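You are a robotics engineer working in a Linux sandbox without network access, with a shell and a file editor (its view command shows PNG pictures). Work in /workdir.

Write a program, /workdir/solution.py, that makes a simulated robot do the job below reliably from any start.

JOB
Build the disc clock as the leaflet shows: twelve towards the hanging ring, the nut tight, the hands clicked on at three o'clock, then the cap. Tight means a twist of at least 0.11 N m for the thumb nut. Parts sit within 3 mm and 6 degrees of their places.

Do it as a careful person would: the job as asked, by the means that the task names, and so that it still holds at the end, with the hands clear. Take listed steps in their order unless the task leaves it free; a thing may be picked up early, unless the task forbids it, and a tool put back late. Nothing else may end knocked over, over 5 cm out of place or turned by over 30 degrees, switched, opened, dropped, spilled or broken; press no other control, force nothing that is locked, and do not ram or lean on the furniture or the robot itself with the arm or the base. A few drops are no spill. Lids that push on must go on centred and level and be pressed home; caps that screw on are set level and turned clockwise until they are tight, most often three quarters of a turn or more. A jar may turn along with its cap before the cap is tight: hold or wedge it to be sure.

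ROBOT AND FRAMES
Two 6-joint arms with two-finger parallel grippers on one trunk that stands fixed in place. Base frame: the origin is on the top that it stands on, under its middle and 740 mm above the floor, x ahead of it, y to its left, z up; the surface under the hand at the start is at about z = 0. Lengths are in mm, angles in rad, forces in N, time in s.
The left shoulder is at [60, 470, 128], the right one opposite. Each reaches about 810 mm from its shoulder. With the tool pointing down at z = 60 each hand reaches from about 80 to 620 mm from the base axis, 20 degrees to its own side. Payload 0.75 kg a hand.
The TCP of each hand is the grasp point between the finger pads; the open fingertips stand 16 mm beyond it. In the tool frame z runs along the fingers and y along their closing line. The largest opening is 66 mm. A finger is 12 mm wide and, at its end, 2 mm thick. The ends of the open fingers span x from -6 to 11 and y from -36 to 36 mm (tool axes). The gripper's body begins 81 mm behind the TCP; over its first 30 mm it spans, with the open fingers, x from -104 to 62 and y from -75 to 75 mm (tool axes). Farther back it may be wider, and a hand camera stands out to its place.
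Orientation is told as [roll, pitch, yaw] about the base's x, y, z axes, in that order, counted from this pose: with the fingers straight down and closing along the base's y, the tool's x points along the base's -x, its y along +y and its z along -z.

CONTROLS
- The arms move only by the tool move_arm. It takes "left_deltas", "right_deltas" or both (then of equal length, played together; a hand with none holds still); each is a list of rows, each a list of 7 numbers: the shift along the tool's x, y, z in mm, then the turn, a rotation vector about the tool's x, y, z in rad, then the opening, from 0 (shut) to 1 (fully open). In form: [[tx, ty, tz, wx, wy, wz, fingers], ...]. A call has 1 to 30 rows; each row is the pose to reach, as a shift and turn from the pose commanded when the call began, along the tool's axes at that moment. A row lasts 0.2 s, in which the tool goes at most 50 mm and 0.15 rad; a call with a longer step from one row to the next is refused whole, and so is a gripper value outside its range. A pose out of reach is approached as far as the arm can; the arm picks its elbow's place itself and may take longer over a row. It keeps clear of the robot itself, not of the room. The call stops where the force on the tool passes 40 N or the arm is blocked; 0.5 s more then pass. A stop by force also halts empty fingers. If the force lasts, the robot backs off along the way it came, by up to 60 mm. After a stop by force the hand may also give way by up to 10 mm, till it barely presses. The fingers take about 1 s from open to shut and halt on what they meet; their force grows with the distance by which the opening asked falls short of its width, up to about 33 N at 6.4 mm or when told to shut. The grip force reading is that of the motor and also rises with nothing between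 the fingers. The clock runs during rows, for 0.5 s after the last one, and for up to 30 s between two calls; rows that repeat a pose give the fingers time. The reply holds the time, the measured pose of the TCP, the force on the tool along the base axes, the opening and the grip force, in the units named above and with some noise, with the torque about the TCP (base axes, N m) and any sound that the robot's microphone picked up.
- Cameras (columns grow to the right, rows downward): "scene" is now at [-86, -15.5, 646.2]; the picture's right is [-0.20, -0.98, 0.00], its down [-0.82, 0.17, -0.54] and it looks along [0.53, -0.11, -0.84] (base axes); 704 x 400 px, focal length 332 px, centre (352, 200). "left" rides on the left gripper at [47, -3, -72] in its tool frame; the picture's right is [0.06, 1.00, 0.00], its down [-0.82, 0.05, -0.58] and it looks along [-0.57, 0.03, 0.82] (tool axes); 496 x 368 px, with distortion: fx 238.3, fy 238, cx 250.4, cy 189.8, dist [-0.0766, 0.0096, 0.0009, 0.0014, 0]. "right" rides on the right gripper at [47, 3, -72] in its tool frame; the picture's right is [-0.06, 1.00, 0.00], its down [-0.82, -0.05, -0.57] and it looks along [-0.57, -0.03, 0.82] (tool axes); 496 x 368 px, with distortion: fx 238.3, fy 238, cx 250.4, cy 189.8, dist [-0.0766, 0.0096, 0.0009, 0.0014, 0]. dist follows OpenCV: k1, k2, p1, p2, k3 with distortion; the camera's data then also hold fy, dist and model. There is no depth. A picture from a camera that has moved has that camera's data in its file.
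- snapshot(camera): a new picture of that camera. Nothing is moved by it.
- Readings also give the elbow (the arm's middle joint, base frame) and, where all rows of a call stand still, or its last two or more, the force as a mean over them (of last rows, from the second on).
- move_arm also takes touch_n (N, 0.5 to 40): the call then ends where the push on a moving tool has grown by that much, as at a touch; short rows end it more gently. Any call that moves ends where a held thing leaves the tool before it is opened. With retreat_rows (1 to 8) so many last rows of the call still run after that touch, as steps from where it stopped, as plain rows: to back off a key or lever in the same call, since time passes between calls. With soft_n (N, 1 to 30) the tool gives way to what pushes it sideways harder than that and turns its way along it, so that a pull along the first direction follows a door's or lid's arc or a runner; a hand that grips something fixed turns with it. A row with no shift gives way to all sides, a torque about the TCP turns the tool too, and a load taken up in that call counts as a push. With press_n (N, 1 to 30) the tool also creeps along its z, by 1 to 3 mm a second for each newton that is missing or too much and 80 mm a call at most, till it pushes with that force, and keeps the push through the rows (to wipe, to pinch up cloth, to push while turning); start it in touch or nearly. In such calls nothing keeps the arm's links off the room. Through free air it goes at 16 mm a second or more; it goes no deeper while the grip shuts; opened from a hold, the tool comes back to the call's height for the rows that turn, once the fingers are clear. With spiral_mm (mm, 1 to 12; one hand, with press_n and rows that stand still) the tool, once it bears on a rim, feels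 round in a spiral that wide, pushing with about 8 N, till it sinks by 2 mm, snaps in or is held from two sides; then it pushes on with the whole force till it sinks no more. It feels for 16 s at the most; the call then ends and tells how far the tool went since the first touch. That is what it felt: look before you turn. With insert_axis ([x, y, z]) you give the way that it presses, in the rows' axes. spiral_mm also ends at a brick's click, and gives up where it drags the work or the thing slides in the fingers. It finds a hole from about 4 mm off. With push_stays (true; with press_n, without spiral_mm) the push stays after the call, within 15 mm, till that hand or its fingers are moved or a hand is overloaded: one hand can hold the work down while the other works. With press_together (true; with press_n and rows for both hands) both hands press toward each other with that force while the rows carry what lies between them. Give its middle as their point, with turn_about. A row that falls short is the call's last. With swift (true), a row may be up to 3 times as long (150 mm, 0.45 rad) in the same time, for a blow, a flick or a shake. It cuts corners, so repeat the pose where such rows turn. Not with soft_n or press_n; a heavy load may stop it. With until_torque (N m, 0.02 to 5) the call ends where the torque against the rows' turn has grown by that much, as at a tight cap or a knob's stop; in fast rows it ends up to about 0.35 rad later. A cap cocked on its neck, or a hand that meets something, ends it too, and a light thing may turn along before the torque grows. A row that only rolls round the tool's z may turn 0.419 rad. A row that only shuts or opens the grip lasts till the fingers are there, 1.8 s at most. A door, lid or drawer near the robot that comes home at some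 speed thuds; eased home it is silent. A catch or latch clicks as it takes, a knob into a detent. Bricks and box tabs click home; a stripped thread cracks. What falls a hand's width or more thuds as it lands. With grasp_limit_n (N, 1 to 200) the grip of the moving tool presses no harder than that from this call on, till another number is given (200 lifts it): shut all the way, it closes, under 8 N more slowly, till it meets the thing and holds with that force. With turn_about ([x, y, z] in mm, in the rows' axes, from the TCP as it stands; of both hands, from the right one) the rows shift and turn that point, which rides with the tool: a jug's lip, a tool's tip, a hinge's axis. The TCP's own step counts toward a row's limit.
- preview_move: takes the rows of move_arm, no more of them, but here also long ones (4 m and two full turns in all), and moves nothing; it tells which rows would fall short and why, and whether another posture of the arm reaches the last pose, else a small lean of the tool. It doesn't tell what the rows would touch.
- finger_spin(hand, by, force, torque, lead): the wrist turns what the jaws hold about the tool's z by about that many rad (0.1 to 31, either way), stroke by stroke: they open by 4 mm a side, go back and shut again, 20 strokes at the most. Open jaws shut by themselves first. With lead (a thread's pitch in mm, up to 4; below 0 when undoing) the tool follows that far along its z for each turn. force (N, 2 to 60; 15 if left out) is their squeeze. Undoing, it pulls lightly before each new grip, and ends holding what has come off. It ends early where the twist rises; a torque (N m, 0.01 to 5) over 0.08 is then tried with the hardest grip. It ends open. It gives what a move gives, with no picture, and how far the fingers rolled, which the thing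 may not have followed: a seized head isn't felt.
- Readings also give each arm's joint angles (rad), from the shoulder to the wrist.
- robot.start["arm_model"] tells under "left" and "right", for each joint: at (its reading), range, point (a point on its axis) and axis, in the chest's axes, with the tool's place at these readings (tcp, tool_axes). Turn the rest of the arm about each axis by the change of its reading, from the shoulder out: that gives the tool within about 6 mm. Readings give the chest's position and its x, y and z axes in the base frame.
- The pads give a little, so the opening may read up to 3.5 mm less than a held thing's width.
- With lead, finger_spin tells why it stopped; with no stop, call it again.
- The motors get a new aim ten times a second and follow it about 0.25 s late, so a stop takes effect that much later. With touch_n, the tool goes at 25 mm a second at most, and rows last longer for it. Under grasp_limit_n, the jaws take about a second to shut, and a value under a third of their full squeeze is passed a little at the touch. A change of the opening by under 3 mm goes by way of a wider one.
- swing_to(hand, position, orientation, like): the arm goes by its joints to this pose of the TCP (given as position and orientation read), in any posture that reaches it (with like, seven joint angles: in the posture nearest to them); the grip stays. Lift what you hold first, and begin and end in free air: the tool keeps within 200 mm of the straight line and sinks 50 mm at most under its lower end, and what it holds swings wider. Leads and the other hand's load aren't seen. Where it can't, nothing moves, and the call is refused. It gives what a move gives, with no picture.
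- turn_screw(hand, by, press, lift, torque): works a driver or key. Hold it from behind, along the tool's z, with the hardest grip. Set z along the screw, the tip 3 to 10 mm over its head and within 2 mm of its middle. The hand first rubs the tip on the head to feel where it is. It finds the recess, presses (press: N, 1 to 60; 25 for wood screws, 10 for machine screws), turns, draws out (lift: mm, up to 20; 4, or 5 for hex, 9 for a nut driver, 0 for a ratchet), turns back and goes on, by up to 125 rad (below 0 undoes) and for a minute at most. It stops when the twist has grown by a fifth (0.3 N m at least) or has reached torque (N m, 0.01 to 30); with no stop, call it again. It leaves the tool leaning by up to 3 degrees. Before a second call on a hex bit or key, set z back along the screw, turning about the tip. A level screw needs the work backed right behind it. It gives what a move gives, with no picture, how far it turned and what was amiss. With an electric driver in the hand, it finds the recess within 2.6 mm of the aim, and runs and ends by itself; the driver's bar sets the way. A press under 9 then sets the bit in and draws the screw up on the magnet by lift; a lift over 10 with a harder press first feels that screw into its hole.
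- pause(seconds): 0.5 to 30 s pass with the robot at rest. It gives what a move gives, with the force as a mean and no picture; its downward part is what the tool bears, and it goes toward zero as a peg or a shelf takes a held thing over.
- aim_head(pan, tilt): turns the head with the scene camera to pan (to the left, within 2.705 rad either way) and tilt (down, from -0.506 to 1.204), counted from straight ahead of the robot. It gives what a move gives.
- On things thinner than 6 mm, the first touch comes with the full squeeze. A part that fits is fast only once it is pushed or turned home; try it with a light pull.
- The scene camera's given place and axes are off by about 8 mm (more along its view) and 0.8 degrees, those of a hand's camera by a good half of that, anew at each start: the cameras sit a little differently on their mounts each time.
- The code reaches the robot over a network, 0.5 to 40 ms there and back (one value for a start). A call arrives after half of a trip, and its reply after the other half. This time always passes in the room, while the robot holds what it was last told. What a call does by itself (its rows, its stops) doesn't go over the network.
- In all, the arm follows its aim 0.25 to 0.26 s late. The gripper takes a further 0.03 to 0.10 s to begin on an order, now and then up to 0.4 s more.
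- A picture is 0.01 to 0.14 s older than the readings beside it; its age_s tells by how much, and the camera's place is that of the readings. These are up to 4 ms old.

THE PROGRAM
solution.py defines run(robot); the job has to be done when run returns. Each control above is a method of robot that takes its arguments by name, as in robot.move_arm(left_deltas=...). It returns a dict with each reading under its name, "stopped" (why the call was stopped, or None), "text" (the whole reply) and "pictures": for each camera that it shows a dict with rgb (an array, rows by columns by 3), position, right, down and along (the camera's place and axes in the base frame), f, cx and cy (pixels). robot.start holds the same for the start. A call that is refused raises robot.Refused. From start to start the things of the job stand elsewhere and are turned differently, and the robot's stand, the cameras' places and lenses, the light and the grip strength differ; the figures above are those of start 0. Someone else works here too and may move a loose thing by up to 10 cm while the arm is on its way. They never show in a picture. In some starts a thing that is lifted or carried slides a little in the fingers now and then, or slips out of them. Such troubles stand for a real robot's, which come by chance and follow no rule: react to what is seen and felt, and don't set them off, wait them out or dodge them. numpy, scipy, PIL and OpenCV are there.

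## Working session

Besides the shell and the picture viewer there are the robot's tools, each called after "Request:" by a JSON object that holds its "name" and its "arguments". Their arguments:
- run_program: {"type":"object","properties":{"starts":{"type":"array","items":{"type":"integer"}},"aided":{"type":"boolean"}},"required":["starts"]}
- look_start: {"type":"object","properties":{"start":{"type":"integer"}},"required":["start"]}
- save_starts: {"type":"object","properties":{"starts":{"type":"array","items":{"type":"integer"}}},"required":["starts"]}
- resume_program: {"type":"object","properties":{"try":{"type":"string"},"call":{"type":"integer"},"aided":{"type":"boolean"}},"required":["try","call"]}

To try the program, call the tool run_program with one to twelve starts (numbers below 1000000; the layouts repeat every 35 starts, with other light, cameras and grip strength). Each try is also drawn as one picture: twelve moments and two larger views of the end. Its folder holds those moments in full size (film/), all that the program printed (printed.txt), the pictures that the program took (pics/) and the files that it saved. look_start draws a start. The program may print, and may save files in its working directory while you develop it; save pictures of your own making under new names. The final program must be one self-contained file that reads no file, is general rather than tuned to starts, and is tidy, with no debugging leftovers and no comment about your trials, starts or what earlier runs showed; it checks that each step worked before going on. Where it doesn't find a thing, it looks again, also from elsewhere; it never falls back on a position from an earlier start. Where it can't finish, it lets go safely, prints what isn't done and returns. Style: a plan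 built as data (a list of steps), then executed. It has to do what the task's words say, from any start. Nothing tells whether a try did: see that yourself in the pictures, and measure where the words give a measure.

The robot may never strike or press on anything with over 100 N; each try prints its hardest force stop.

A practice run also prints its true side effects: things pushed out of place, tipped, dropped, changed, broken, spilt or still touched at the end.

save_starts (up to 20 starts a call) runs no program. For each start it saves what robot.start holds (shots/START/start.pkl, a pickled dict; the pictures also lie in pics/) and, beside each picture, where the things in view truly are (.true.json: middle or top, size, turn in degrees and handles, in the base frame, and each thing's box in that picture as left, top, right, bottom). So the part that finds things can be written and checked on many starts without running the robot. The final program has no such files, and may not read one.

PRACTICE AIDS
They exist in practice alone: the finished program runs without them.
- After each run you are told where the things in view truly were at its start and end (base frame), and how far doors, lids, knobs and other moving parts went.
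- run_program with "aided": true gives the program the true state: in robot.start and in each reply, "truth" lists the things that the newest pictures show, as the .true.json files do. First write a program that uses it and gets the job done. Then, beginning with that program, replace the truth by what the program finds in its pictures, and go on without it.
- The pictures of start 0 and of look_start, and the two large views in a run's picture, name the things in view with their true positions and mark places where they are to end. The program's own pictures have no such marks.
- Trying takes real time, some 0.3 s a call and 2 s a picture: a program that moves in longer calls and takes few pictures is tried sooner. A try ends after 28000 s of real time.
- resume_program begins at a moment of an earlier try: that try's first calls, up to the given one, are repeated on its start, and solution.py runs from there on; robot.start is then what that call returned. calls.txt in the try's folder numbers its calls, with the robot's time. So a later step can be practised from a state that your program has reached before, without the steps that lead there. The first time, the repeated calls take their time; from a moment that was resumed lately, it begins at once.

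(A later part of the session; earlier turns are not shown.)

```bash
cd /workdir && cat src/a_geometry.py src/b_picture.py src/c_survey.py
```

```text
"""Builds the disc clock with a two-armed robot.

The head camera tells roughly where things lie. The hand cameras fit outlines to
their pictures, which locates each part and at the same time calibrates the arms
against the plaque and the parts board. PLAN, at the end, lists the steps.
Lengths are in mm and angles in rad. A frame is a 4 x 4 matrix.
"""
from dataclasses import dataclass
from functools import cached_property

import cv2
import numpy as np
from scipy.spatial.transform import Rotation

DEG = np.pi / 180
UP = np.array([0.0, 0.0, 1.0])
FINGERS_DOWN = np.diag([-1.0, 1.0, -1.0])


class Trouble(Exception):
    """Something did not work out; the text says what."""


# ---------------------------------------------------------------- geometry

def turn(vector):
    return cv2.Rodrigues(np.asarray(vector, float))[0]


def turn_vector(matrix):
    return Rotation.from_matrix(matrix).as_rotvec()


def frame(position=(0, 0, 0), rotation=np.eye(3)):
    result = np.eye(4)
    result[:3, :3], result[:3, 3] = rotation, position
    return result


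def level_frame(position, yaw=0.0):
    return frame(position, turn(UP * yaw))


def tool_frame(position, yaw):
    """The frame of a tool that points straight down."""
    return frame(position, turn(UP * yaw) @ FINGERS_DOWN)


def inverse(a):
    return frame(-a[:3, :3].T @ a[:3, 3], a[:3, :3].T)


def placed(a, points):
    return np.asarray(points, float) @ a[:3, :3].T + a[:3, 3]


def shifted(a, shift):
    return frame(a[:3, 3] + shift, a[:3, :3])


def raised(a, height):
    """Frame a, lifted to this height if it is lower."""
    return shifted(a, UP * max(0.0, height - a[2, 3]))


def turned(a, angle):
    """Frame a, turned about its own z axis."""
    return a @ level_frame((0, 0, 0), angle)


def nudged(a, step):
    """Frame a, shifted by step[:3] and turned about its origin by step[3:]."""
    return frame(a[:3, 3] + step[:3], turn(step[3:]) @ a[:3, :3])


def difference(a, b):
    """The step that nudges frame a onto frame b."""
    return np.r_[b[:3, 3] - a[:3, 3], turn_vector(b[:3, :3] @ a[:3, :3].T)]


def length(vector):
    return float(np.linalg.norm(vector))


def apart(points, spot):
    """The distance from spot, seen from above."""
    return np.linalg.norm(np.asarray(points)[..., :2] - spot[:2], axis=-1)


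def unit(vectors):
    vectors = np.asarray(vectors, float)
    return vectors / np.maximum(np.linalg.norm(vectors, axis=-1, keepdims=True), 1e-9)


def wrapped(angle, period=2 * np.pi):
    return (angle + period / 2) % period - period / 2


def heading(a):
    """The direction of the frame's x axis, seen from above."""
    return float(np.arctan2(a[1, 0], a[0, 0]))


def tool_yaw(a):
    return float(np.arctan2(-a[1, 0], -a[0, 0]))


def lean(a):
    """The angle between the frame's z axis and the vertical."""
    return float(np.arccos(min(1.0, abs(a[2, 2]))))


def bearing(angle):
    return np.array([np.cos(angle), np.sin(angle), 0.0])


def circle(radius, count, centre=(0, 0), gap=0.0):
    """Points and outward normals of a circle, less a gap of that angle to each side of the x axis."""
    angles = gap + (np.arange(count) + 0.5) * 2 * (np.pi - gap) / count
    normals = np.c_[np.cos(angles), np.sin(angles)]
    return centre + radius * normals, normals


def blade(along, half_widths, spacing):
    """Points and outward normals of both sides of a shape that lies along the x axis."""
    x = np.arange(along[0] + 1.5, along[-1] - 2.5, spacing)
    y = np.interp(x, along, half_widths)
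    normals = unit(np.c_[-np.gradient(y, x), np.ones_like(x)])
    return np.r_[np.c_[x, y], np.c_[x, -y]], np.r_[normals, normals * [1, -1]]


def square(half, corner, spacing):
    """Points and outward normals of a square with round corners."""
    count = round(2 * (half - corner) / spacing)
    along = ((np.arange(count) + 0.5) / count * 2 - 1) * (half - corner)
    count = max(1, round(corner * np.pi / 2 / spacing))
    angles = (np.arange(count) + 0.5) / count * np.pi / 2
    arc = np.c_[np.cos(angles), np.sin(angles)]
    points = np.r_[np.c_[np.full_like(along, half), along], half - corner + corner * arc]
    normals = np.r_[np.tile([1.0, 0.0], (len(along), 1)), arc]
    quarters = [turn(UP * k * np.pi / 2)[:2, :2] for k in range(4)]
    return np.vstack([points @ q.T for q in quarters]), np.vstack([normals @ q.T for q in quarters])


def at_height(points, height):
    return np.c_[points, np.broadcast_to(height, len(points))]


# ---------------------------------------------------------------- pictures

FINGER_END = 16.0                    # how far the fingertips stand beyond the TCP
FINGER_FRONT, FINGER_BACK = 8.45, -1.5   # the ends of a fingertip along the tool's x


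def brightness(colours):
    return np.log(colours.mean(-1) + 8)


def darkness(colours):
    return -brightness(colours)


def purpleness(colours):
    return ((colours[..., 0] + colours[..., 2]) / 2 - colours[..., 1]) / (colours.mean(-1) + 10)


def warmth(colours):
    return (colours[..., 0] - colours[..., 2]) / (colours.mean(-1) + 10)


def coolness(colours):
    return -warmth(colours)


def paleness(colours):
    return np.log(colours.min(-1) + 15)


def yellowness(colours):
    return (colours[..., 1] - colours[..., 2]) / (colours.mean(-1) + 25)


def blueness(colours):
    return -yellowness(colours)


def redness(colours):
    return (colours[..., 0] - colours[..., 1] - np.abs(colours[..., 1] - colours[..., 2])) / (colours.mean(-1) + 25)


class Picture:
    """A camera's picture with its lens. Its true frame, camera, is set by the survey."""

    def __init__(self, name, data, width=None):
        self.name, self.width = name, width
        self.rgb = np.asarray(data["rgb"], np.float32)
        self.focal = np.array([data["f"], data.get("fy", data["f"])])
        self.centre = np.array([data["cx"], data["cy"]])
        self.distortion = np.array(data.get("dist", np.zeros(5)), float)
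        axes = np.c_[data["right"], data["down"], data["along"]]
        self.read = frame(data["position"], Rotation.from_matrix(axes).as_matrix())
        self.camera = self.read
        self.tool = None
        self.clear = np.zeros(self.rgb.shape[:2], np.uint8)
        self.clear[3:-3, 3:-3] = 1

    def pixels(self, points):
        """Where points, given in the camera's frame, show in the picture."""
        depth = np.maximum(points[..., 2], 1e-3)
        x, y = points[..., 0] / depth, points[..., 1] / depth
        r2 = np.minimum(x * x + y * y, 2.6)
        k1, k2, p1, p2, k3 = self.distortion
        gain = 1 + r2 * (k1 + r2 * (k2 + r2 * k3))
        bent = np.stack([x * gain + 2 * p1 * x * y + p2 * (r2 + 2 * x * x),
                         y * gain + p1 * (r2 + 2 * y * y) + 2 * p2 * x * y], -1)
        return np.clip(bent * self.focal + self.centre, -2e4, 2e4)

    def project(self, points):
        """Where points, given in the base frame, show in the picture."""
        return self.pixels(placed(inverse(self.camera), points))

    def colours(self, pixels):
        pixels = np.asarray(pixels, np.float32)
        grid = pixels if pixels.ndim == 3 else pixels[None]
        found = cv2.remap(self.rgb, grid, None, cv2.INTER_LINEAR, borderMode=cv2.BORDER_REPLICATE)
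        return found if pixels.ndim == 3 else found[0]

    def shows(self, pixels):
        """Which pixels lie in the picture and are not hidden."""
        rows, columns = self.clear.shape
        index = np.rint(pixels).astype(int)
        return self.clear[np.clip(index[..., 1], 0, rows - 1), np.clip(index[..., 0], 0, columns - 1)] > 0

    def hide(self, polygon, margin=2):
        corners = [np.rint(polygon).astype(np.int32)]
        cv2.fillPoly(self.clear, corners, 0)
        cv2.polylines(self.clear, corners, True, 0, 2 * margin + 1)

    def hide_fingers(self, mount):
        """Marks what the fingers and their carriage cover; mount is the camera in the tool's frame."""
        view = inverse(mount)
        for side in (-1, 1):
            front = np.array([FINGER_FRONT, side * self.width / 2, FINGER_END])
            back = np.array([FINGER_BACK, side * self.width / 2, FINGER_END])
            outer = front + [8.4, side * 20.7, -46.0]
            edge = self.pixels(placed(view, [outer + [0, side * 60, 0], outer, front, back,
                                             back + [-12.4, side * 2.1, -40.0]]))
            far = self.centre[0] + side * 900
            self.hide(np.r_[edge, [[edge[-1, 0], 600], [far, 600], [far, edge[0, 1]]]])

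    @cached_property
    def edge_maps(self):
        """For each of twelve directions, from 0 to 1: how clearly the colour changes that way."""
        smooth = cv2.GaussianBlur(np.log(self.rgb + 20), (0, 0), 1.0)
        across, down = (cv2.Sobel(smooth, cv2.CV_32F, *order, scale=1 / 8) for order in ((1, 0), (0, 1)))
        slopes = np.array([np.linalg.norm(across * np.cos(angle) + down * np.sin(angle), axis=-1)
                           for angle in np.arange(12) * 15 * DEG], np.float32)
        return np.maximum(slopes - np.roll(slopes, 6, axis=0), 0) / (slopes + 0.03)

    def clutter(self, points):
        """From 0 to 1: how far edges show at these points. What is hidden counts as doubtful."""
        pixels = self.project(points)
        columns, rows = np.clip(np.rint(pixels).astype(int), 0, np.array(self.clear.shape[::-1]) - 1).T
        return float(np.mean(np.where(self.shows(pixels), self.edge_maps[:, rows, columns].max(0), 0.35) ** 2))

    def trace(self, pixels, normals, quality, contrast, reach):
        """Follows each outward normal to where quality drops most or, with none, the colour changes most.

        Returns the edge's pixels, to a fraction, and which of them are good.
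        """
        steps = np.arange(-reach - 3, reach + 3.01, 0.5)
        line = pixels[:, None] + normals[:, None] * steps[:, None]
        across = np.c_[-normals[:, 1], normals[:, 0]][:, None] * 0.8
        profile = (self.colours(line - across) + self.colours(line) + self.colours(line + across)) / 3
        value = quality(profile) if quality else np.log(profile + 20)
        drop = value[:, 2:-10] - value[:, 10:-2]
        drop = drop + 0.5 * (value[:, 4:-8] - value[:, 8:-4])
        if not quality:
            drop = np.linalg.norm(drop, axis=-1)
        seen = self.shows(line)
        drop[~(seen[:, 2:-10] & seen[:, 10:-2])] = 0
        best = (drop * (1 - 0.3 * (steps[6:-6] / reach) ** 2)).argmax(1)
        each = np.arange(len(pixels))
        window = profile[each[:, None], best[:, None] + np.arange(1, 12)]
        inside, outside = window[:, :2].mean(1), window[:, -2:].mean(1)
        step = inside - outside
        share = ((window - outside[:, None]) * step[:, None]).sum(-1) / ((step * step).sum(-1)[:, None] + 1e-6)
        share = np.clip(share, -0.2, 1.2)
        offset = (share.sum(1) - (share[:, 0] + share[:, -1]) / 2) / 2 - 2.5
        good = (drop[each, best] > 1.3 * contrast) & (np.abs(offset) < 1.5)
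        return pixels + normals * (steps[best + 6] + offset)[:, None], good


class Edge:
    """A stretch of outline: points and outward normals in a thing's own frame."""

    def __init__(self, points, normals, quality, contrast, noise=0.5, tangents=None):
        self.points = np.asarray(points, float).reshape(-1, 3)
        self.normals = np.asarray(normals, float).reshape(-1, 3)
        self.tangents = np.cross(UP, self.normals) if tangents is None else np.asarray(tangents, float)
        self.quality, self.contrast, self.noise = quality, contrast, noise

    def project(self, picture, view):
        """The points that show if view leads from the thing to the camera, their pixels and outward normals."""
        points, axes = placed(view, self.points), view[:3, :3].T
        pixels = picture.pixels(points)
        along = unit(picture.pixels(points + 0.2 * self.tangents @ axes) - pixels)
        across = np.c_[-along[:, 1], along[:, 0]]
        across *= np.sign(((picture.pixels(points + 0.2 * self.normals @ axes) - pixels) * across).sum(1))[:, None]
        use = picture.shows(pixels) & (points[:, 2] > 20)
        return self.points[use], pixels[use], across[use]

    def find(self, picture, view, reach):
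        """Looks for the edge within reach pixels of where view puts it."""
        self.used, self.found, self.across = self.project(picture, view)
        self.expected = len(self.used)
        if self.expected:
            found, good = picture.trace(self.found, self.across, self.quality, self.contrast, reach)
            self.used, self.found, self.across = self.used[good], found[good], self.across[good]

    def misses(self, picture, view):
        return ((picture.pixels(placed(view, self.used)) - self.found) * self.across).sum(1)


class Fit:
    """Adjusts parameters, from a guess and its covariance, until outlines lie on a picture's edges.

    views(x) gives, by name, each thing's frame in the camera's; outline(name, view) gives its edges.
    """

    def __init__(self, picture, views, outline, guess, covariance, reaches):
        x, prior = guess.copy(), np.linalg.inv(covariance)
        nudges = np.diag(np.sqrt(np.diag(covariance)) * 1e-3)
        for reach in reaches:
            now = views(x)
            self.edges = [(name, edge) for name, view in now.items() for edge in outline(name, view)]
            for name, edge in self.edges:
                edge.find(picture, now[name], reach)
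            noise = np.concatenate([np.full(len(edge.used), edge.noise) for _, edge in self.edges])
            start, misses = x.copy(), self.misses(picture, now)
            slopes = np.array([(self.misses(picture, views(x + d)) - misses) / d.sum() for d in nudges]).T
            for width in np.geomspace(reach, max(0.35, reach / 6), 6):
                left = misses + slopes @ (x - start)
                weights = 1 / (1 + (left / width) ** 2) ** 2 / (noise * max(1.0, reach / 3)) ** 2
                information = prior + slopes.T @ (slopes * weights[:, None])
                x = x - np.linalg.solve(information, prior @ (x - guess) + slopes.T @ (weights * left))
        self.x, self.covariance = x, np.linalg.inv(information)
        self.surprise = float((x - guess) @ prior @ (x - guess))
        now = views(x)
        self.hits, self.expected = dict.fromkeys(now, 0), dict.fromkeys(now, 0)
        for name, edge in self.edges:
            self.hits[name] += int((np.abs(edge.misses(picture, now[name])) < 0.9).sum())
            self.expected[name] += edge.expected

    def misses(self, picture, views):
        return np.concatenate([edge.misses(picture, views[name]) for name, edge in self.edges])

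    def share(self, name):
        """The part of a thing's visible outline that was found in place."""
        return self.hits[name] / max(self.expected[name], 1)


class Wall:
    """An upright wall round a shape.

    Its edge is seen at height near where it faces the camera, else at height far; None leaves that side out.
    """

    def __init__(self, shape, near, far, quality=None, contrast=0.2, noise=0.6):
< truncated lines 370-417 >
...dex(total.argmax(), total.shape)
            spots = picture.pixels(placed(room, guess[:3, 3] + np.eye(3, k=-1)))
            shift = np.linalg.lstsq((spots[1:] - spots[0]).T, np.subtract([column, row], reach), rcond=1e-3)[0]
            found.append((total.max(), shifted(guess, np.r_[shift, 0])))
        return [guess for _, guess in sorted(found, key=lambda each: -each[0])]

    def fit(self, picture, eye, guesses, reach, doubt, tries=1):
        """Fits the thing's frame from the best matching guesses, with so much doubt in its shift and turn."""
        room, fits = inverse(eye), []
        for guess in self.match(picture, eye, guesses, reach)[:tries]:
            fit = Fit(picture, lambda x: {"thing": room @ nudged(guess, x)}, lambda name, view: self.outline(view),
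                      np.zeros(6), np.diag(np.square(doubt)), (4, 2, 2))
            fit.frame, fit.quality = nudged(guess, fit.x), fit.hits["thing"] / max(fit.expected["thing"], 25)
            fits.append(fit)
        return max(fits, key=lambda fit: fit.quality - 0.003 * fit.surprise)


class Cue:
    """Pairs of spots to both sides of a shape's outline; inside, quality is higher by contrast or more."""

    def __init__(self, shape, heights, gaps, quality, contrast):
        points, normals = shape
        self.sides = [at_height(points + gap * normals, heights) for gap in (-gaps[0], gaps[1])]
        self.quality, self.contrast = quality, contrast

    def sample(self, picture, points):
        pixels = picture.project(points)
        return np.where(picture.shows(pixels), self.quality(picture.colours(pixels)), np.nan)

    def votes(self, inside, outside):
        return np.nan_to_num(np.clip((inside - outside) / self.contrast, -1, 1))


class Probe:
    """Finds a thing roughly by its colours, on a grid of cell mm. It looks the same when turned by period."""

    def __init__(self, cues, cell, period=0.0):
        self.cues, self.cell = cues, cell
        self.extent = max(np.linalg.norm(side[:, :2], axis=1).max() for cue in cues for side in cue.sides)
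        self.yaws = np.linspace(0, period, int(period * self.extent / (2 * cell)) + 1, endpoint=False)

    def score(self, picture, place):
        """From -1 to 1: how well the thing shows at place."""
        return float(np.mean([cue.votes(*(cue.sample(picture, placed(place, side)) for side in cue.sides)).mean()
                              for cue in self.cues]))

    def search(self, picture, area, height, allowed=None, yaws=None, count=1):
        """The best scores and places at this height; area gives the lowest and the highest x and y."""
        pad = int(self.extent / self.cell) + 2
        rows, columns = (np.subtract(area[1], area[0]) / self.cell).astype(int) + 1
        grid = np.stack(np.meshgrid(area[0][0] + self.cell * np.arange(-pad, rows + pad),
                                    area[0][1] + self.cell * np.arange(-pad, columns + pad),
                                    [height], indexing="ij"), -1)[:, :, 0]
        views = {(cue, z): cue.sample(picture, grid + z * UP) for cue in self.cues for z in set(cue.sides[0][:, 2])}
        best, best_yaw = np.full((rows, columns), -1.0), np.zeros((rows, columns))
        for yaw in self.yaws if yaws is None else yaws:
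            total = 0
            for cue in self.cues:
                cells = [pad + np.rint(side @ turn(UP * yaw)[:2].T / self.cell).astype(int) for side in cue.sides]
                total += np.mean([cue.votes(*(views[cue, z][i:i + rows, j:j + columns] for i, j in pair))
                                  for z, *pair in zip(cue.sides[0][:, 2], *cells)], axis=0) / len(self.cues)
            total = cv2.blur(total, (3, 3))
            best_yaw[total > best] = yaw
            best = np.maximum(best, total)
        grid, found = grid[pad:-pad, pad:-pad], []
        if allowed:
            best[~allowed(grid)] = -1
        for _ in range(count):
            cell = np.unravel_index(best.argmax(), best.shape)
            found.append((float(best[cell]), level_frame(grid[cell], best_yaw[cell])))
            best[np.linalg.norm(grid - grid[cell], axis=-1) < self.extent] = -1
        return found


# ---------------------------------------------------------------- calibration

JOINTS = [0, 1, 3, 4, 5, 6]          # the readings list seven joints, of which the third is fixed
PLAQUE_HALF, PLAQUE_TOP = 74.7, 20.0
BOARD_HALF, BOARD_TOP = 104.8, 9.0
LANDMARKS = {
    "plaque": (square(PLAQUE_HALF, 22.0, 4.0), PLAQUE_TOP, purpleness, 0.12),
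    "board": (square(BOARD_HALF, 5.0, 5.0), BOARD_TOP, warmth, 0.14),
}


def read_tool(reply, side):
    orientation = Rotation.from_euler("xyz", reply[side + "_orientation"]).as_matrix()
    return frame(reply[side + "_position"], orientation @ FINGERS_DOWN)


class Chain:
    """An arm's kinematics, as its motors see them."""

    def __init__(self, start, side):
        model = start["arm_model"][side]
        chest = frame(start["chest position"], np.array(start["chest axes"]).T)
        self.zero = np.array(model["at"])[JOINTS]
        self.limits = np.array(model["range"])[JOINTS]
        self.points = placed(chest, np.array(model["point"])[JOINTS])
        self.axes = unit(np.array(model["axis"])[JOINTS] @ chest[:3, :3].T)
        self.tool = chest @ frame(model["tcp"], Rotation.from_matrix(np.array(model["tool_axes"]).T).as_matrix())
        self.shoulder = self.points[1]

    def links(self, joints):
        """How each link has moved since the model's posture."""
        moved, result = np.eye(4), []
        for axis, point, angle in zip(self.axes, self.points, joints - self.zero):
            rotation = turn(axis * angle)
            moved = moved @ frame(point - rotation @ point, rotation)
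            result.append(moved)
        return np.array(result)

    def forward(self, joints):
        return self.links(joints)[-1] @ self.tool

    def jacobian(self, joints):
        """The tool's frame, and how it shifts and turns with each joint."""
        links = self.links(joints)
        tool = links[-1] @ self.tool
        axes = np.einsum("nij,nj->ni", links[:, :3, :3], self.axes)
        points = np.einsum("nij,nj->ni", links[:, :3, :3], self.points) + links[:, :3, 3]
        return tool, np.r_[np.cross(axes, tool[:3, 3] - points).T, axes.T]

    def solve(self, goal, joints):
        """The posture near joints that comes closest to goal."""
        weights = np.repeat([1.0, 300.0], 3)
        for _ in range(40):
            tool, slopes = self.jacobian(joints)
            error, slopes = difference(tool, goal) * weights, slopes * weights[:, None]
            if length(error) < 0.005:
                break
            step = np.linalg.solve(slopes.T @ slopes + (1 + 10 * length(error)) * np.eye(6), slopes.T @ error)
            joints = joints + step * min(1.0, 0.4 / max(np.abs(step).max(), 1e-9))
            joints[2] = max(joints[2], 0.2)
        return joints


class Survey:
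    """A Kalman filter over all that links the readings to the room.

    For each arm it holds six joint offsets, two sags and the hand camera's shift and turn on its
    mount; for the head camera its shift and turn; for plaque and board their x, y and heading.
    """

    ARM_DOUBT = np.r_[np.array([0.7, 1, 1, 2, 2, 2.5, 0.7, 0.7]) * DEG, [4.0] * 3, [0.4 * DEG] * 3]
    BLOCKS = {"left": ARM_DOUBT, "right": ARM_DOUBT, "scene": np.repeat([7.0, 0.8 * DEG], 3),
              "plaque": np.ones(3), "board": np.ones(3)}

    def __init__(self, start):
        ends = np.cumsum([len(doubt) for doubt in self.BLOCKS.values()])
        self.index = {name: np.arange(end - len(doubt), end) for (name, doubt), end in zip(self.BLOCKS.items(), ends)}
        self.x = np.zeros(ends[-1])
        self.covariance = np.diag(np.concatenate(list(self.BLOCKS.values())) ** 2)
        self.chains = {side: Chain(start, side) for side in ("left", "right")}
        self.given_mounts = {side: inverse(read_tool(start, side)) @ Picture(side, start["pictures"][side]).read
                             for side in self.chains}
        self.last_joints = {side: chain.zero for side, chain in self.chains.items()}
        self.known, self.mounted = set(), set()     # the landmarks that are found, the cameras that are measured

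    def offsets(self, side, joints, x=None):
        """How far the links stand from what the motors read."""
        own = (self.x if x is None else x)[self.index[side]]
        levers = self.chains[side].jacobian(joints)[1][2, 1:3] / [400, 300]
        return own[:6] + np.r_[0, own[6:8] * levers, 0, 0, 0]

    def tool(self, side, joints, x=None):
        return self.chains[side].forward(joints + self.offsets(side, joints, x))

    def joints_for(self, side, goal, near):
        true = self.chains[side].solve(goal, near + self.offsets(side, near))
        return true - self.offsets(side, true - self.offsets(side, true))

    def mount(self, side, x=None):
        return nudged(self.given_mounts[side], (self.x if x is None else x)[self.index[side]][8:])

    def place(self, name, x=None):
        own = (self.x if x is None else x)[self.index[name]]
        return level_frame([own[0], own[1], 0], own[2])

    def camera(self, picture, x=None):
        if picture.name == "scene":
            return nudged(picture.read, (self.x if x is None else x)[self.index["scene"]])
        return self.tool(picture.name, picture.joints, x) @ self.mount(picture.name, x)

    def loosen(self, name, doubt):
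        index = self.index[name][:len(doubt)]
        self.covariance[index, index] += np.square(doubt)

    def reset(self, name, place, shift_doubt, turn_doubt):
        """Takes a landmark to be about at place, whatever was known of it."""
        index = self.index[name]
        self.x[index] = place[0, 3], place[1, 3], heading(place)
        self.covariance[index], self.covariance[:, index] = 0, 0
        self.loosen(name, [shift_doubt, shift_doubt, turn_doubt])
        self.known.add(name)

    def fit(self, picture, index, views, outline, reaches):
        """Fits the states at index to the picture, without taking the result over."""
        def whole(part):
            x = self.x.copy()
            x[index] = part
            return x
        return Fit(picture, lambda part: views(whole(part)), outline, self.x[index],
                   self.covariance[np.ix_(index, index)], reaches)

    def accept(self, index, fit):
        before = self.covariance[np.ix_(index, index)]
        gain = np.linalg.solve(before, self.covariance[index]).T
        self.x = self.x + gain @ (fit.x - self.x[index])
        self.covariance = self.covariance + gain @ (fit.covariance - before) @ gain.T
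        self.covariance = (self.covariance + self.covariance.T) / 2

    def register(self, picture, joints=None):
        """Gives the picture its frames as far as they are known."""
        if joints is not None:
            side = picture.name
            picture.joints = self.chains[side].solve(picture.read @ inverse(self.given_mounts[side]), joints)
            picture.tool = self.tool(side, picture.joints)
            picture.hide_fingers(self.mount(side))
        picture.camera = self.camera(picture)

    def measure_fingers(self, picture):
        """Finds where the camera sits from the fingertips in its picture."""
        side = picture.name
        edges = []
        for sign in (-1, 1):
            front = np.array([FINGER_FRONT, sign * picture.width / 2, FINGER_END])
            back = np.array([FINGER_BACK, sign * picture.width / 2, FINGER_END])
            for origin, end, normal, spots in (
                    (front, back, [0, -sign, 0], np.linspace(0.2, 0.8, 10)),
                    (front, front + [1.82, sign * 4.49, -10], [1, 0, 0], np.linspace(0.4, 1.4, 10)),
                    (back, back + [-3.1, sign * 0.53, -10], [0, -sign, 0], np.linspace(0.2, 1.2, 10))):
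                edges.append(Edge(origin + spots[:, None] * (end - origin), [normal] * 10, darkness, 0.25,
                                  tangents=[unit(end - origin)] * 10))
        index = self.index[side][8:]
        fit = self.fit(picture, index, lambda x: {"fingers": inverse(self.mount(side, x))},
                       lambda name, view: edges, (30, 16, 8, 4, 2, 2))
        if fit.share("fingers") > 0.75:
            self.accept(index, fit)
            self.mounted.add(side)

    def sight_landmarks(self, picture):
        """Corrects everything by the landmarks in the picture. Returns those that were not in place."""
        if picture.name != "scene":
            travelled = length((picture.joints - self.last_joints[picture.name])[:5])
            self.last_joints[picture.name] = picture.joints
            self.loosen(picture.name, np.full(6, (0.02 + 0.1 * min(travelled, 1.0) ** 0.5) * DEG))

        def outline(name, view):
            shape, top, quality, contrast = LANDMARKS[name]
            return [Wall(shape, 0 if picture.name == "scene" else None, top, quality, contrast, 0.8).edge(view)]

        names, doubted, missing = sorted(self.known), [], []
        while names:
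            index = np.concatenate([self.index[name] for name in [picture.name] + names])

            def views(x):
                room = inverse(self.camera(picture, x))
                return {name: room @ self.place(name, x) for name in names}
            fit = self.fit(picture, index, views, outline, self.reaches(picture, index, views))
            worst = min(names, key=lambda name: fit.share(name) if fit.hits[name] >= 10 else 0)
            if fit.share(worst) > 0.45 and fit.hits[worst] >= 10:
                self.accept(index, fit)
                break
            if fit.expected[worst] >= 40 and worst not in doubted:
                doubted.append(worst)
                self.loosen(worst, [6, 6, 4 * DEG])
            else:
                names.remove(worst)
                missing += [worst] * (worst in doubted)
        picture.landmarks = {name: fit.hits[name] for name in names}
        picture.camera = self.camera(picture)
        if picture.name != "scene":
            picture.tool = self.tool(picture.name, picture.joints)
        return missing

    def reaches(self, picture, index, views):
        """Search widths in pixels, from what the present doubt calls for down to the finest."""
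        root = np.linalg.cholesky(self.covariance[np.ix_(index, index)])
        corners = np.array([[a, b, 10.0] for a in (-70, 70) for b in (-70, 70)])

        def spots(x):
            return np.concatenate([placed(view, corners) for view in views(x).values()])
        middle, spread = spots(self.x), 0
        for column in root.T:
            x = self.x.copy()
            x[index] += column
            spread = spread + ((spots(x) - middle) ** 2).sum(1)
        widest = 3 * np.median(np.sqrt(spread) / np.linalg.norm(middle, axis=1)) * picture.focal[0]
        return [reach for reach in (40, 24, 14) if reach < 1.7 * widest] + [8, 4, 2, 2]
```

```bash
cd /workdir && cat src/d_arm.py src/e_parts.py
```

```text
# ---------------------------------------------------------------- arms

FULL_OPENING, FULL_SQUEEZE = 66.0, 200
PLAY = np.array([0.3, 0.7, 0.45, 0.15, 0.15, 0.25]) * DEG   # how far a joint trails its aim by friction
STIFFNESS = np.array([43, 265, 227, 10, 37, 10.4]) * 1e3    # N mm per rad
DETOUR = np.array([1.0, -1.5, -1.5, 1.5, 1.5, 0.0]) * DEG   # where a repeatable approach starts from
SHOULDER, WRIST = np.eye(6)[[1, 5]]


class Link:
    """The robot's controls. It counts the snaps of fits that are made and the pops of those that come undone."""

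    def __init__(self, robot):
        self.robot, self.start = robot, robot.start
        self.snaps = self.pops = 0

    def call(self, control, **arguments):
        try:
            reply = getattr(self.robot, control)(**arguments)
        except self.robot.Refused as refusal:
            raise Trouble(f"{control} was refused ({refusal})") from refusal
        heard = str(reply.get("heard"))
        self.snaps += heard.count("snap")
        self.pops += heard.count("pop")
        return reply

    def snapshot(self, camera):
        return self.call("snapshot", camera=camera)["pictures"][camera]


class Arm:
    """Moves one arm to frames in the room, allowing for its sag and its friction.

    joints is the posture that the motors read; aim is the posture that they are taken to be told,
    and lead is the share of it that makes up for friction.
    load is the part that the hand carries, if any, and held is that part's frame in the tool's.
    """

    def __init__(self, link, survey, side):
        self.link, self.survey, self.side = link, survey, side
        self.chain = survey.chains[side]
        self.opening, self.load, self.held = FULL_OPENING, None, None
        self.read(link.start)
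        self.aim, self.lead = self.at_ease(), np.zeros(6)

    def read(self, reply):
        side = self.side
        self.joints = self.chain.solve(read_tool(reply, side), np.array(reply[side + "_joint angles"])[JOINTS])
        self.width = reply[side + "_gripper_width"]
        self.push_back = reply.get(side + "_mean force", reply[side + "_ft_force"])[2]
        self.twist = reply[side + "_ft_torque"][2]

    @property
    def tool(self):
        return self.survey.tool(self.side, self.joints)

    def levers(self, joints):
        """How the TCP shifts with each joint."""
        return self.chain.jacobian(joints)[1][:3]

    def sag(self, joints):
        return np.r_[0, self.levers(joints)[2, 1:3] * [1.15 / 500, 0.2 / 300], 0, 0, 0] * DEG

    def at_ease(self):
        """The aim at which the arm rests where it is."""
        return self.joints + self.sag(self.joints)

    def posture(self, goal):
        """The readings at which the tool is at goal, or None if it is out of reach."""
        away = goal[:3, 3] - self.chain.shoulder
        waist = np.arctan2(away[1], away[0])
        sense = np.sign(self.chain.axes[0, 2])
        near = np.array([sense * waist, 0, 1.6, 0, 1.6, sense * wrapped(waist - tool_yaw(goal))])
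        joints = self.survey.joints_for(self.side, goal, near)
        joints[5] = wrapped(joints[5])
        inside = np.all((joints > self.chain.limits[:, 0] + 0.05) & (joints < self.chain.limits[:, 1] - 0.05))
        return joints if inside and length((self.survey.tool(self.side, joints) - goal)[:3, 3]) < 0.5 else None

    def reach(self, goal, above=0.0):
        """The posture for goal, lifted by the shoulder alone, which follows short steps best."""
        joints = self.posture(goal)
        if joints is None:
            raise Trouble(f"the {self.side} hand cannot reach {goal[:3, 3].round()}")
        return joints + SHOULDER * above / self.levers(joints)[2, 1]

    def frame_at(self, position, roll):
        """The tool pointing down at position, with the wrist at about this roll."""
        away = np.subtract(position, self.chain.shoulder)
        return tool_frame(position, np.arctan2(away[1], away[0]) - roll * np.sign(self.chain.axes[0, 2]))

    def play(self, rows, aim, **options):
        """One call of move_arm, which should end at aim. Returns why it stopped, or None."""
        rows = [[*map(float, row), self.opening / FULL_OPENING] for row in rows]
        reply = self.link.call("move_arm", **{self.side + "_deltas": rows}, **options)
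        self.read(reply)
        self.aim, self.lead = (self.at_ease(), np.zeros(6)) if reply["stopped"] else (aim, self.lead)
        return reply["stopped"]

    def send(self, aims, **options):
        origin = inverse(self.chain.forward(self.aim))
        steps = [origin @ self.chain.forward(aim) for aim in aims]
        return self.play([[*step[:3, 3], *turn_vector(step[:3, :3])] for step in steps], aims[-1], **options)

    def follow(self, postures, hold=2, trust=0.6):
        """Leads the joints through postures. trust is how far the outcome corrects the believed aim."""
        before, aims = self.joints, [self.aim]
        moved = np.abs(np.array(postures) - before).max(0) > 0.5 * DEG
        for joints in postures:
            self.lead = np.clip(self.lead + 3 * (joints - before), -PLAY, PLAY)
            last, aim = aims[-1], joints + self.sag(joints) + self.lead
            step = difference(self.chain.forward(last), self.chain.forward(aim))
            count = int(max(length(step[:3]) / 45, length(step[3:]) / 0.14)) + 1
            aims += [last + (aim - last) * (k + 1) / count for k in range(count)]
            before = joints
        aims = aims[1:] + aims[-1:] * hold
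        for first in range(0, len(aims), 30):
            stopped = self.send(aims[first:first + 30])
            if stopped:
                raise Trouble(f"the {self.side} arm was stopped ({stopped})")
        self.aim = self.aim + trust * moved * (self.joints - postures[-1])

    def line(self, goal, step, joints):
        """Postures that take the tool straight from joints to goal, by about step mm a row."""
        start, change = self.survey.tool(self.side, joints)[:3, 3], self.reach(goal) - joints
        turning = max(abs(change[0] - change[5]) + length(change[3:5]) / 2, abs(change[0]))
        count = int(max(length(goal[:3, 3] - start) / step, turning / 0.11)) + 1
        postures = []
        for share in np.arange(1, count + 1) / count:
            near = joints + share * change
            between = frame(start + share * (goal[:3, 3] - start), self.survey.tool(self.side, near)[:3, :3])
            postures.append(self.survey.joints_for(self.side, between, near))
        return postures

    def go(self, goal, step):
        """A short, straight move, which may touch something."""
        self.follow(self.line(goal, step, self.joints), trust=0)

    def land(self, end, point, tolerance, tries):
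        """Comes to a posture from the same side again and again, till point on the tool is on its spot.

        Then all joints but the shoulder are eased, so that they stay where they are.
        """
        spot = placed(self.survey.tool(self.side, end), point)
        for attempt in range(tries):
            self.follow([end + DETOUR * share for share in (0.6, 1, 1, 0.75, 0.5, 0.25, 0)], 2, 1 / (attempt + 1.5))
            if apart(placed(self.tool, point), spot) < tolerance:
                break
        self.lead = self.lead * SHOULDER
        self.glide(np.where(SHOULDER, self.aim, self.at_ease()))

    def glide(self, aim, rows=1):
        return self.send([self.aim + (aim - self.aim) * min(1, (k + 1) / rows) for k in range(rows + 2)])

    def creep(self, change, rows=1):
        """Asks for this change of posture, whatever the joints have done so far."""
        before, self.lead = self.lead, np.clip(self.lead + 1.5 * change, -PLAY, PLAY)
        return self.glide(self.aim + change + self.lead - before, rows)

    def come_down(self, goal, height):
        """Lands this high over goal and then comes down to it, without overshooting."""
        hover = self.reach(goal @ frame((0, 0, -height)))
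        self.land(hover, FINGER_END * UP, 1.0, 3)
        self.creep(self.reach(goal, above=3.0) - hover, int(height / 4))
        for _ in range(4):
            rest = (self.tool - goal)[2, 3]
            if rest < 0.8 or self.push_back > 5:
                break
            self.creep(self.reach(goal) - self.reach(goal, above=min(rest, 3.0)))

    def push(self, force):
        """Sets the aims so that the tool, where it stands, presses down with this force. 0 lets the arm rest."""
        give = -force * self.levers(self.joints)[2] / STIFFNESS
        self.lead = np.clip(give, -PLAY, PLAY)
        return self.glide(self.at_ease() + give + self.lead, 3)

    def wiggle(self, error, size):
        """Scans to and fro with forearm and wrist, round where the tool would be without error. The push stays."""
        levers = self.levers(self.joints)[:2, 3:5]
        middle = self.joints[3:5] - np.linalg.solve(levers, error[:2])
        swing = size * np.array([2, 1]) / np.linalg.norm(levers, axis=0) + 0.3 * DEG
        aims, self.lead[3:5] = np.tile(self.aim, (30, 1)), 0
        aims[:, 3:5] = middle + swing * np.sin(np.outer(np.minimum(np.arange(1, 31) / 28, 1), [2, 9]) * np.pi)
        return self.send(list(aims))

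    def roll(self, angle, step=0.4, **options):
        """Turns the wrist alone, clockwise as seen from above. Returns why it stopped, or None."""
        count = int(abs(angle) / step) + 1
        rows = [[0, 0, 0, 0, 0, angle * min(1, (k + 1) / count)] for k in range(count + 2)]
        return self.play(rows, self.aim - WRIST * angle * np.sign(self.chain.axes[5, 2]), **options)

    def grip(self, opening, squeeze=FULL_SQUEEZE):
        self.opening = float(min(opening, FULL_OPENING))
        self.send([self.aim] * 3, grasp_limit_n=squeeze)

    def look(self):
        picture = Picture(self.side, self.link.snapshot(self.side), self.width)
        self.survey.register(picture, self.joints)
        return picture


# ---------------------------------------------------------------- the parts

PAD_MIDDLE = 3.0                     # where along the tool's x a part is held
SPINDLE_TIP = 73.0
DIAL_RADIUS, DIAL_FACE = 60.0, 38.2
STUDS = [50 * bearing(k * np.pi / 2) for k in range(4)]     # the red one, at twelve, comes first
HOUR_BLADE = [7.5, 25, 36], [2.4, 5, 0]
MINUTE_BLADE = [7.5, 38, 55], [2.3, 3.6, 0]


@dataclass(eq=False)
class Part:
    """A part of the clock. Its frame lies in its underside, on its hole, with x along its blade or to twelve."""

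    name: str
    shape: Shape
    probe: Probe
    grips: list                      # frames of the tool in the part's frame
    width: float                     # between the fingers
    radius: float
    height: float
    seat: float                      # the height of its underside in the finished clock
    period: float = 0.0              # the turn after which it is the same again; 0 if it is round
    direction: float = 0.0           # of its x axis, counted from the ring
    entry: float = SPINDLE_TIP       # the height at which it first meets the work
    rest: float = 0.0                # the height of the stand on which it may lie
    clicks: bool = False             # whether it snaps into its place
    straddle: float = 0.0            # the opening at which the fingertips can press on its top
    step: float = 2.5                # by which it is lowered
    slack: float = 4.0               # how far above its seat it may seem to be once it is put on
    hand: str = "right"

    @property
    def extent(self):
        return self.probe.extent - 5


def hole(radius, height):
    return Wall(circle(radius, int(8 + 4 * radius)), height, height)


def grip(tips, degrees, spot=(0, 0, 0), along=PAD_MIDDLE):
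    """The tool over spot, with its fingertips at height tips."""
    return tool_frame(spot + UP * (tips + FINGER_END), degrees * DEG) @ frame((-along, 0, 0))


def all_round(tips, along=PAD_MIDDLE):
    return [grip(tips, degrees, along=along) for degrees in range(0, 360, 15)]


def clock_hand(name, outline, bore, quality, contrast, seat, direction):
    return Part(
        name, Shape(Wall(circle(7.45, 28, gap=0.5), 0.3, 8), Wall(blade(*outline, 1.5), 7.3, 8), hole(bore, 8)),
        Probe([Cue(circle(7.5, 6, gap=0.8), 7, (2.5, 5), quality, contrast),
               Cue(blade(*outline, 6), 8, (2.5, 5), quality, contrast)], 2.0, 2 * np.pi),
        [grip(2.5, degrees) for degrees in (0, 180, -20, 20, 160, 200)], width=15, radius=7.5, height=8,
        seat=seat, period=2 * np.pi, direction=direction, rest=17, clicks=True, straddle=9)


MOVEMENT = Part(
    "movement", Shape(Wall(square(27.75, 3, 3), None, 15), Post(4.0, 22, 38), Post(2.75, 41, 48), Post(1.6, 51, 59),
                      Wall(circle(4, 16), 17, None), Wall(circle(2.75, 14), 39, None), Wall(circle(1.6, 10), 48, 60)),
    Probe([Cue(square(28, 3, 11), 8, (7, 9), darkness, 0.6)], 4.0, np.pi / 2),
    [grip(10.5, degrees) for degrees in range(0, 360, 90)], width=56, radius=34, height=16,
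    seat=12, period=np.pi / 2, entry=PLAQUE_TOP, clicks=True, straddle=34, slack=5)
SPACER = Part(
    "spacer", Shape(Wall(circle(16, 48), 0.8, 8.1), hole(4.45, 9)),
    Probe([Cue(circle(16, 16), 4, (5, 6), darkness, 0.45)], 2.5),
    all_round(2.0), width=32, radius=16, height=8, seat=29, straddle=20)
DIAL = Part(
    "dial", Shape(Wall(circle(DIAL_RADIUS, 100), 0, 1.2), *[Wall(circle(5.3, 16, stud[:2]), 1.2, 10.5) for stud in STUDS]),
    Probe([Cue(circle(DIAL_RADIUS, 24), 0, (4, 7), darkness, 0.5),
           Cue(circle(5.3, 8, STUDS[0][:2]), 8, (3, 5), redness, 0.3)], 2.5, 2 * np.pi),
    [grip(3.2, 90 * k + side, stud) for k, stud in enumerate(STUDS) for side in (-90, 90)],
    width=10.6, radius=DIAL_RADIUS, height=11, seat=37, period=2 * np.pi, rest=29.5, straddle=38, hand="left")
WASHER = Part(
    "washer", Shape(Wall(circle(12.4, 40), 0.2, 2, yellowness, 0.12), Wall(circle(4.4, 24), 2, 0.3, blueness, 0.12)),
    Probe([Cue(circle(12.5, 12), 2, (3.5, 4.5), yellowness, 0.3)], 2.0),
    all_round(-2.0), width=25, radius=12.5, height=2, seat=DIAL_FACE, rest=17, step=1.6)
NUT = Part(
    "nut", Shape(Wall(circle(11.75, 40), 9.3, 9.3), hole(4.25, 9.3)),
    Probe([Cue(circle(12, 12), 8, (3.5, 5), coolness, 0.25), Cue(circle(4, 8), 9, (3.5, 4.5), darkness, 0.4)], 1.5),
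    all_round(2.0, along=1.0), width=23.5, radius=12, height=9.3, seat=40.2, slack=13)
HOUR_HAND = clock_hand("hour hand", HOUR_BLADE, 2.9, paleness, 0.4, seat=51, direction=-np.pi / 2)
MINUTE_HAND = clock_hand("minute hand", MINUTE_BLADE, 1.9, yellowness, 0.25, seat=60, direction=0)
CAP = Part(
    "cap", Shape(Wall(circle(6.45, 56), 0.3, 9.2, redness, 0.15)),
    Probe([Cue(circle(6.5, 10), 7, (3, 6), redness, 0.3)], 2.0),
    all_round(3.0), width=13, radius=6.5, height=11.5, seat=69.3, clicks=True)
```

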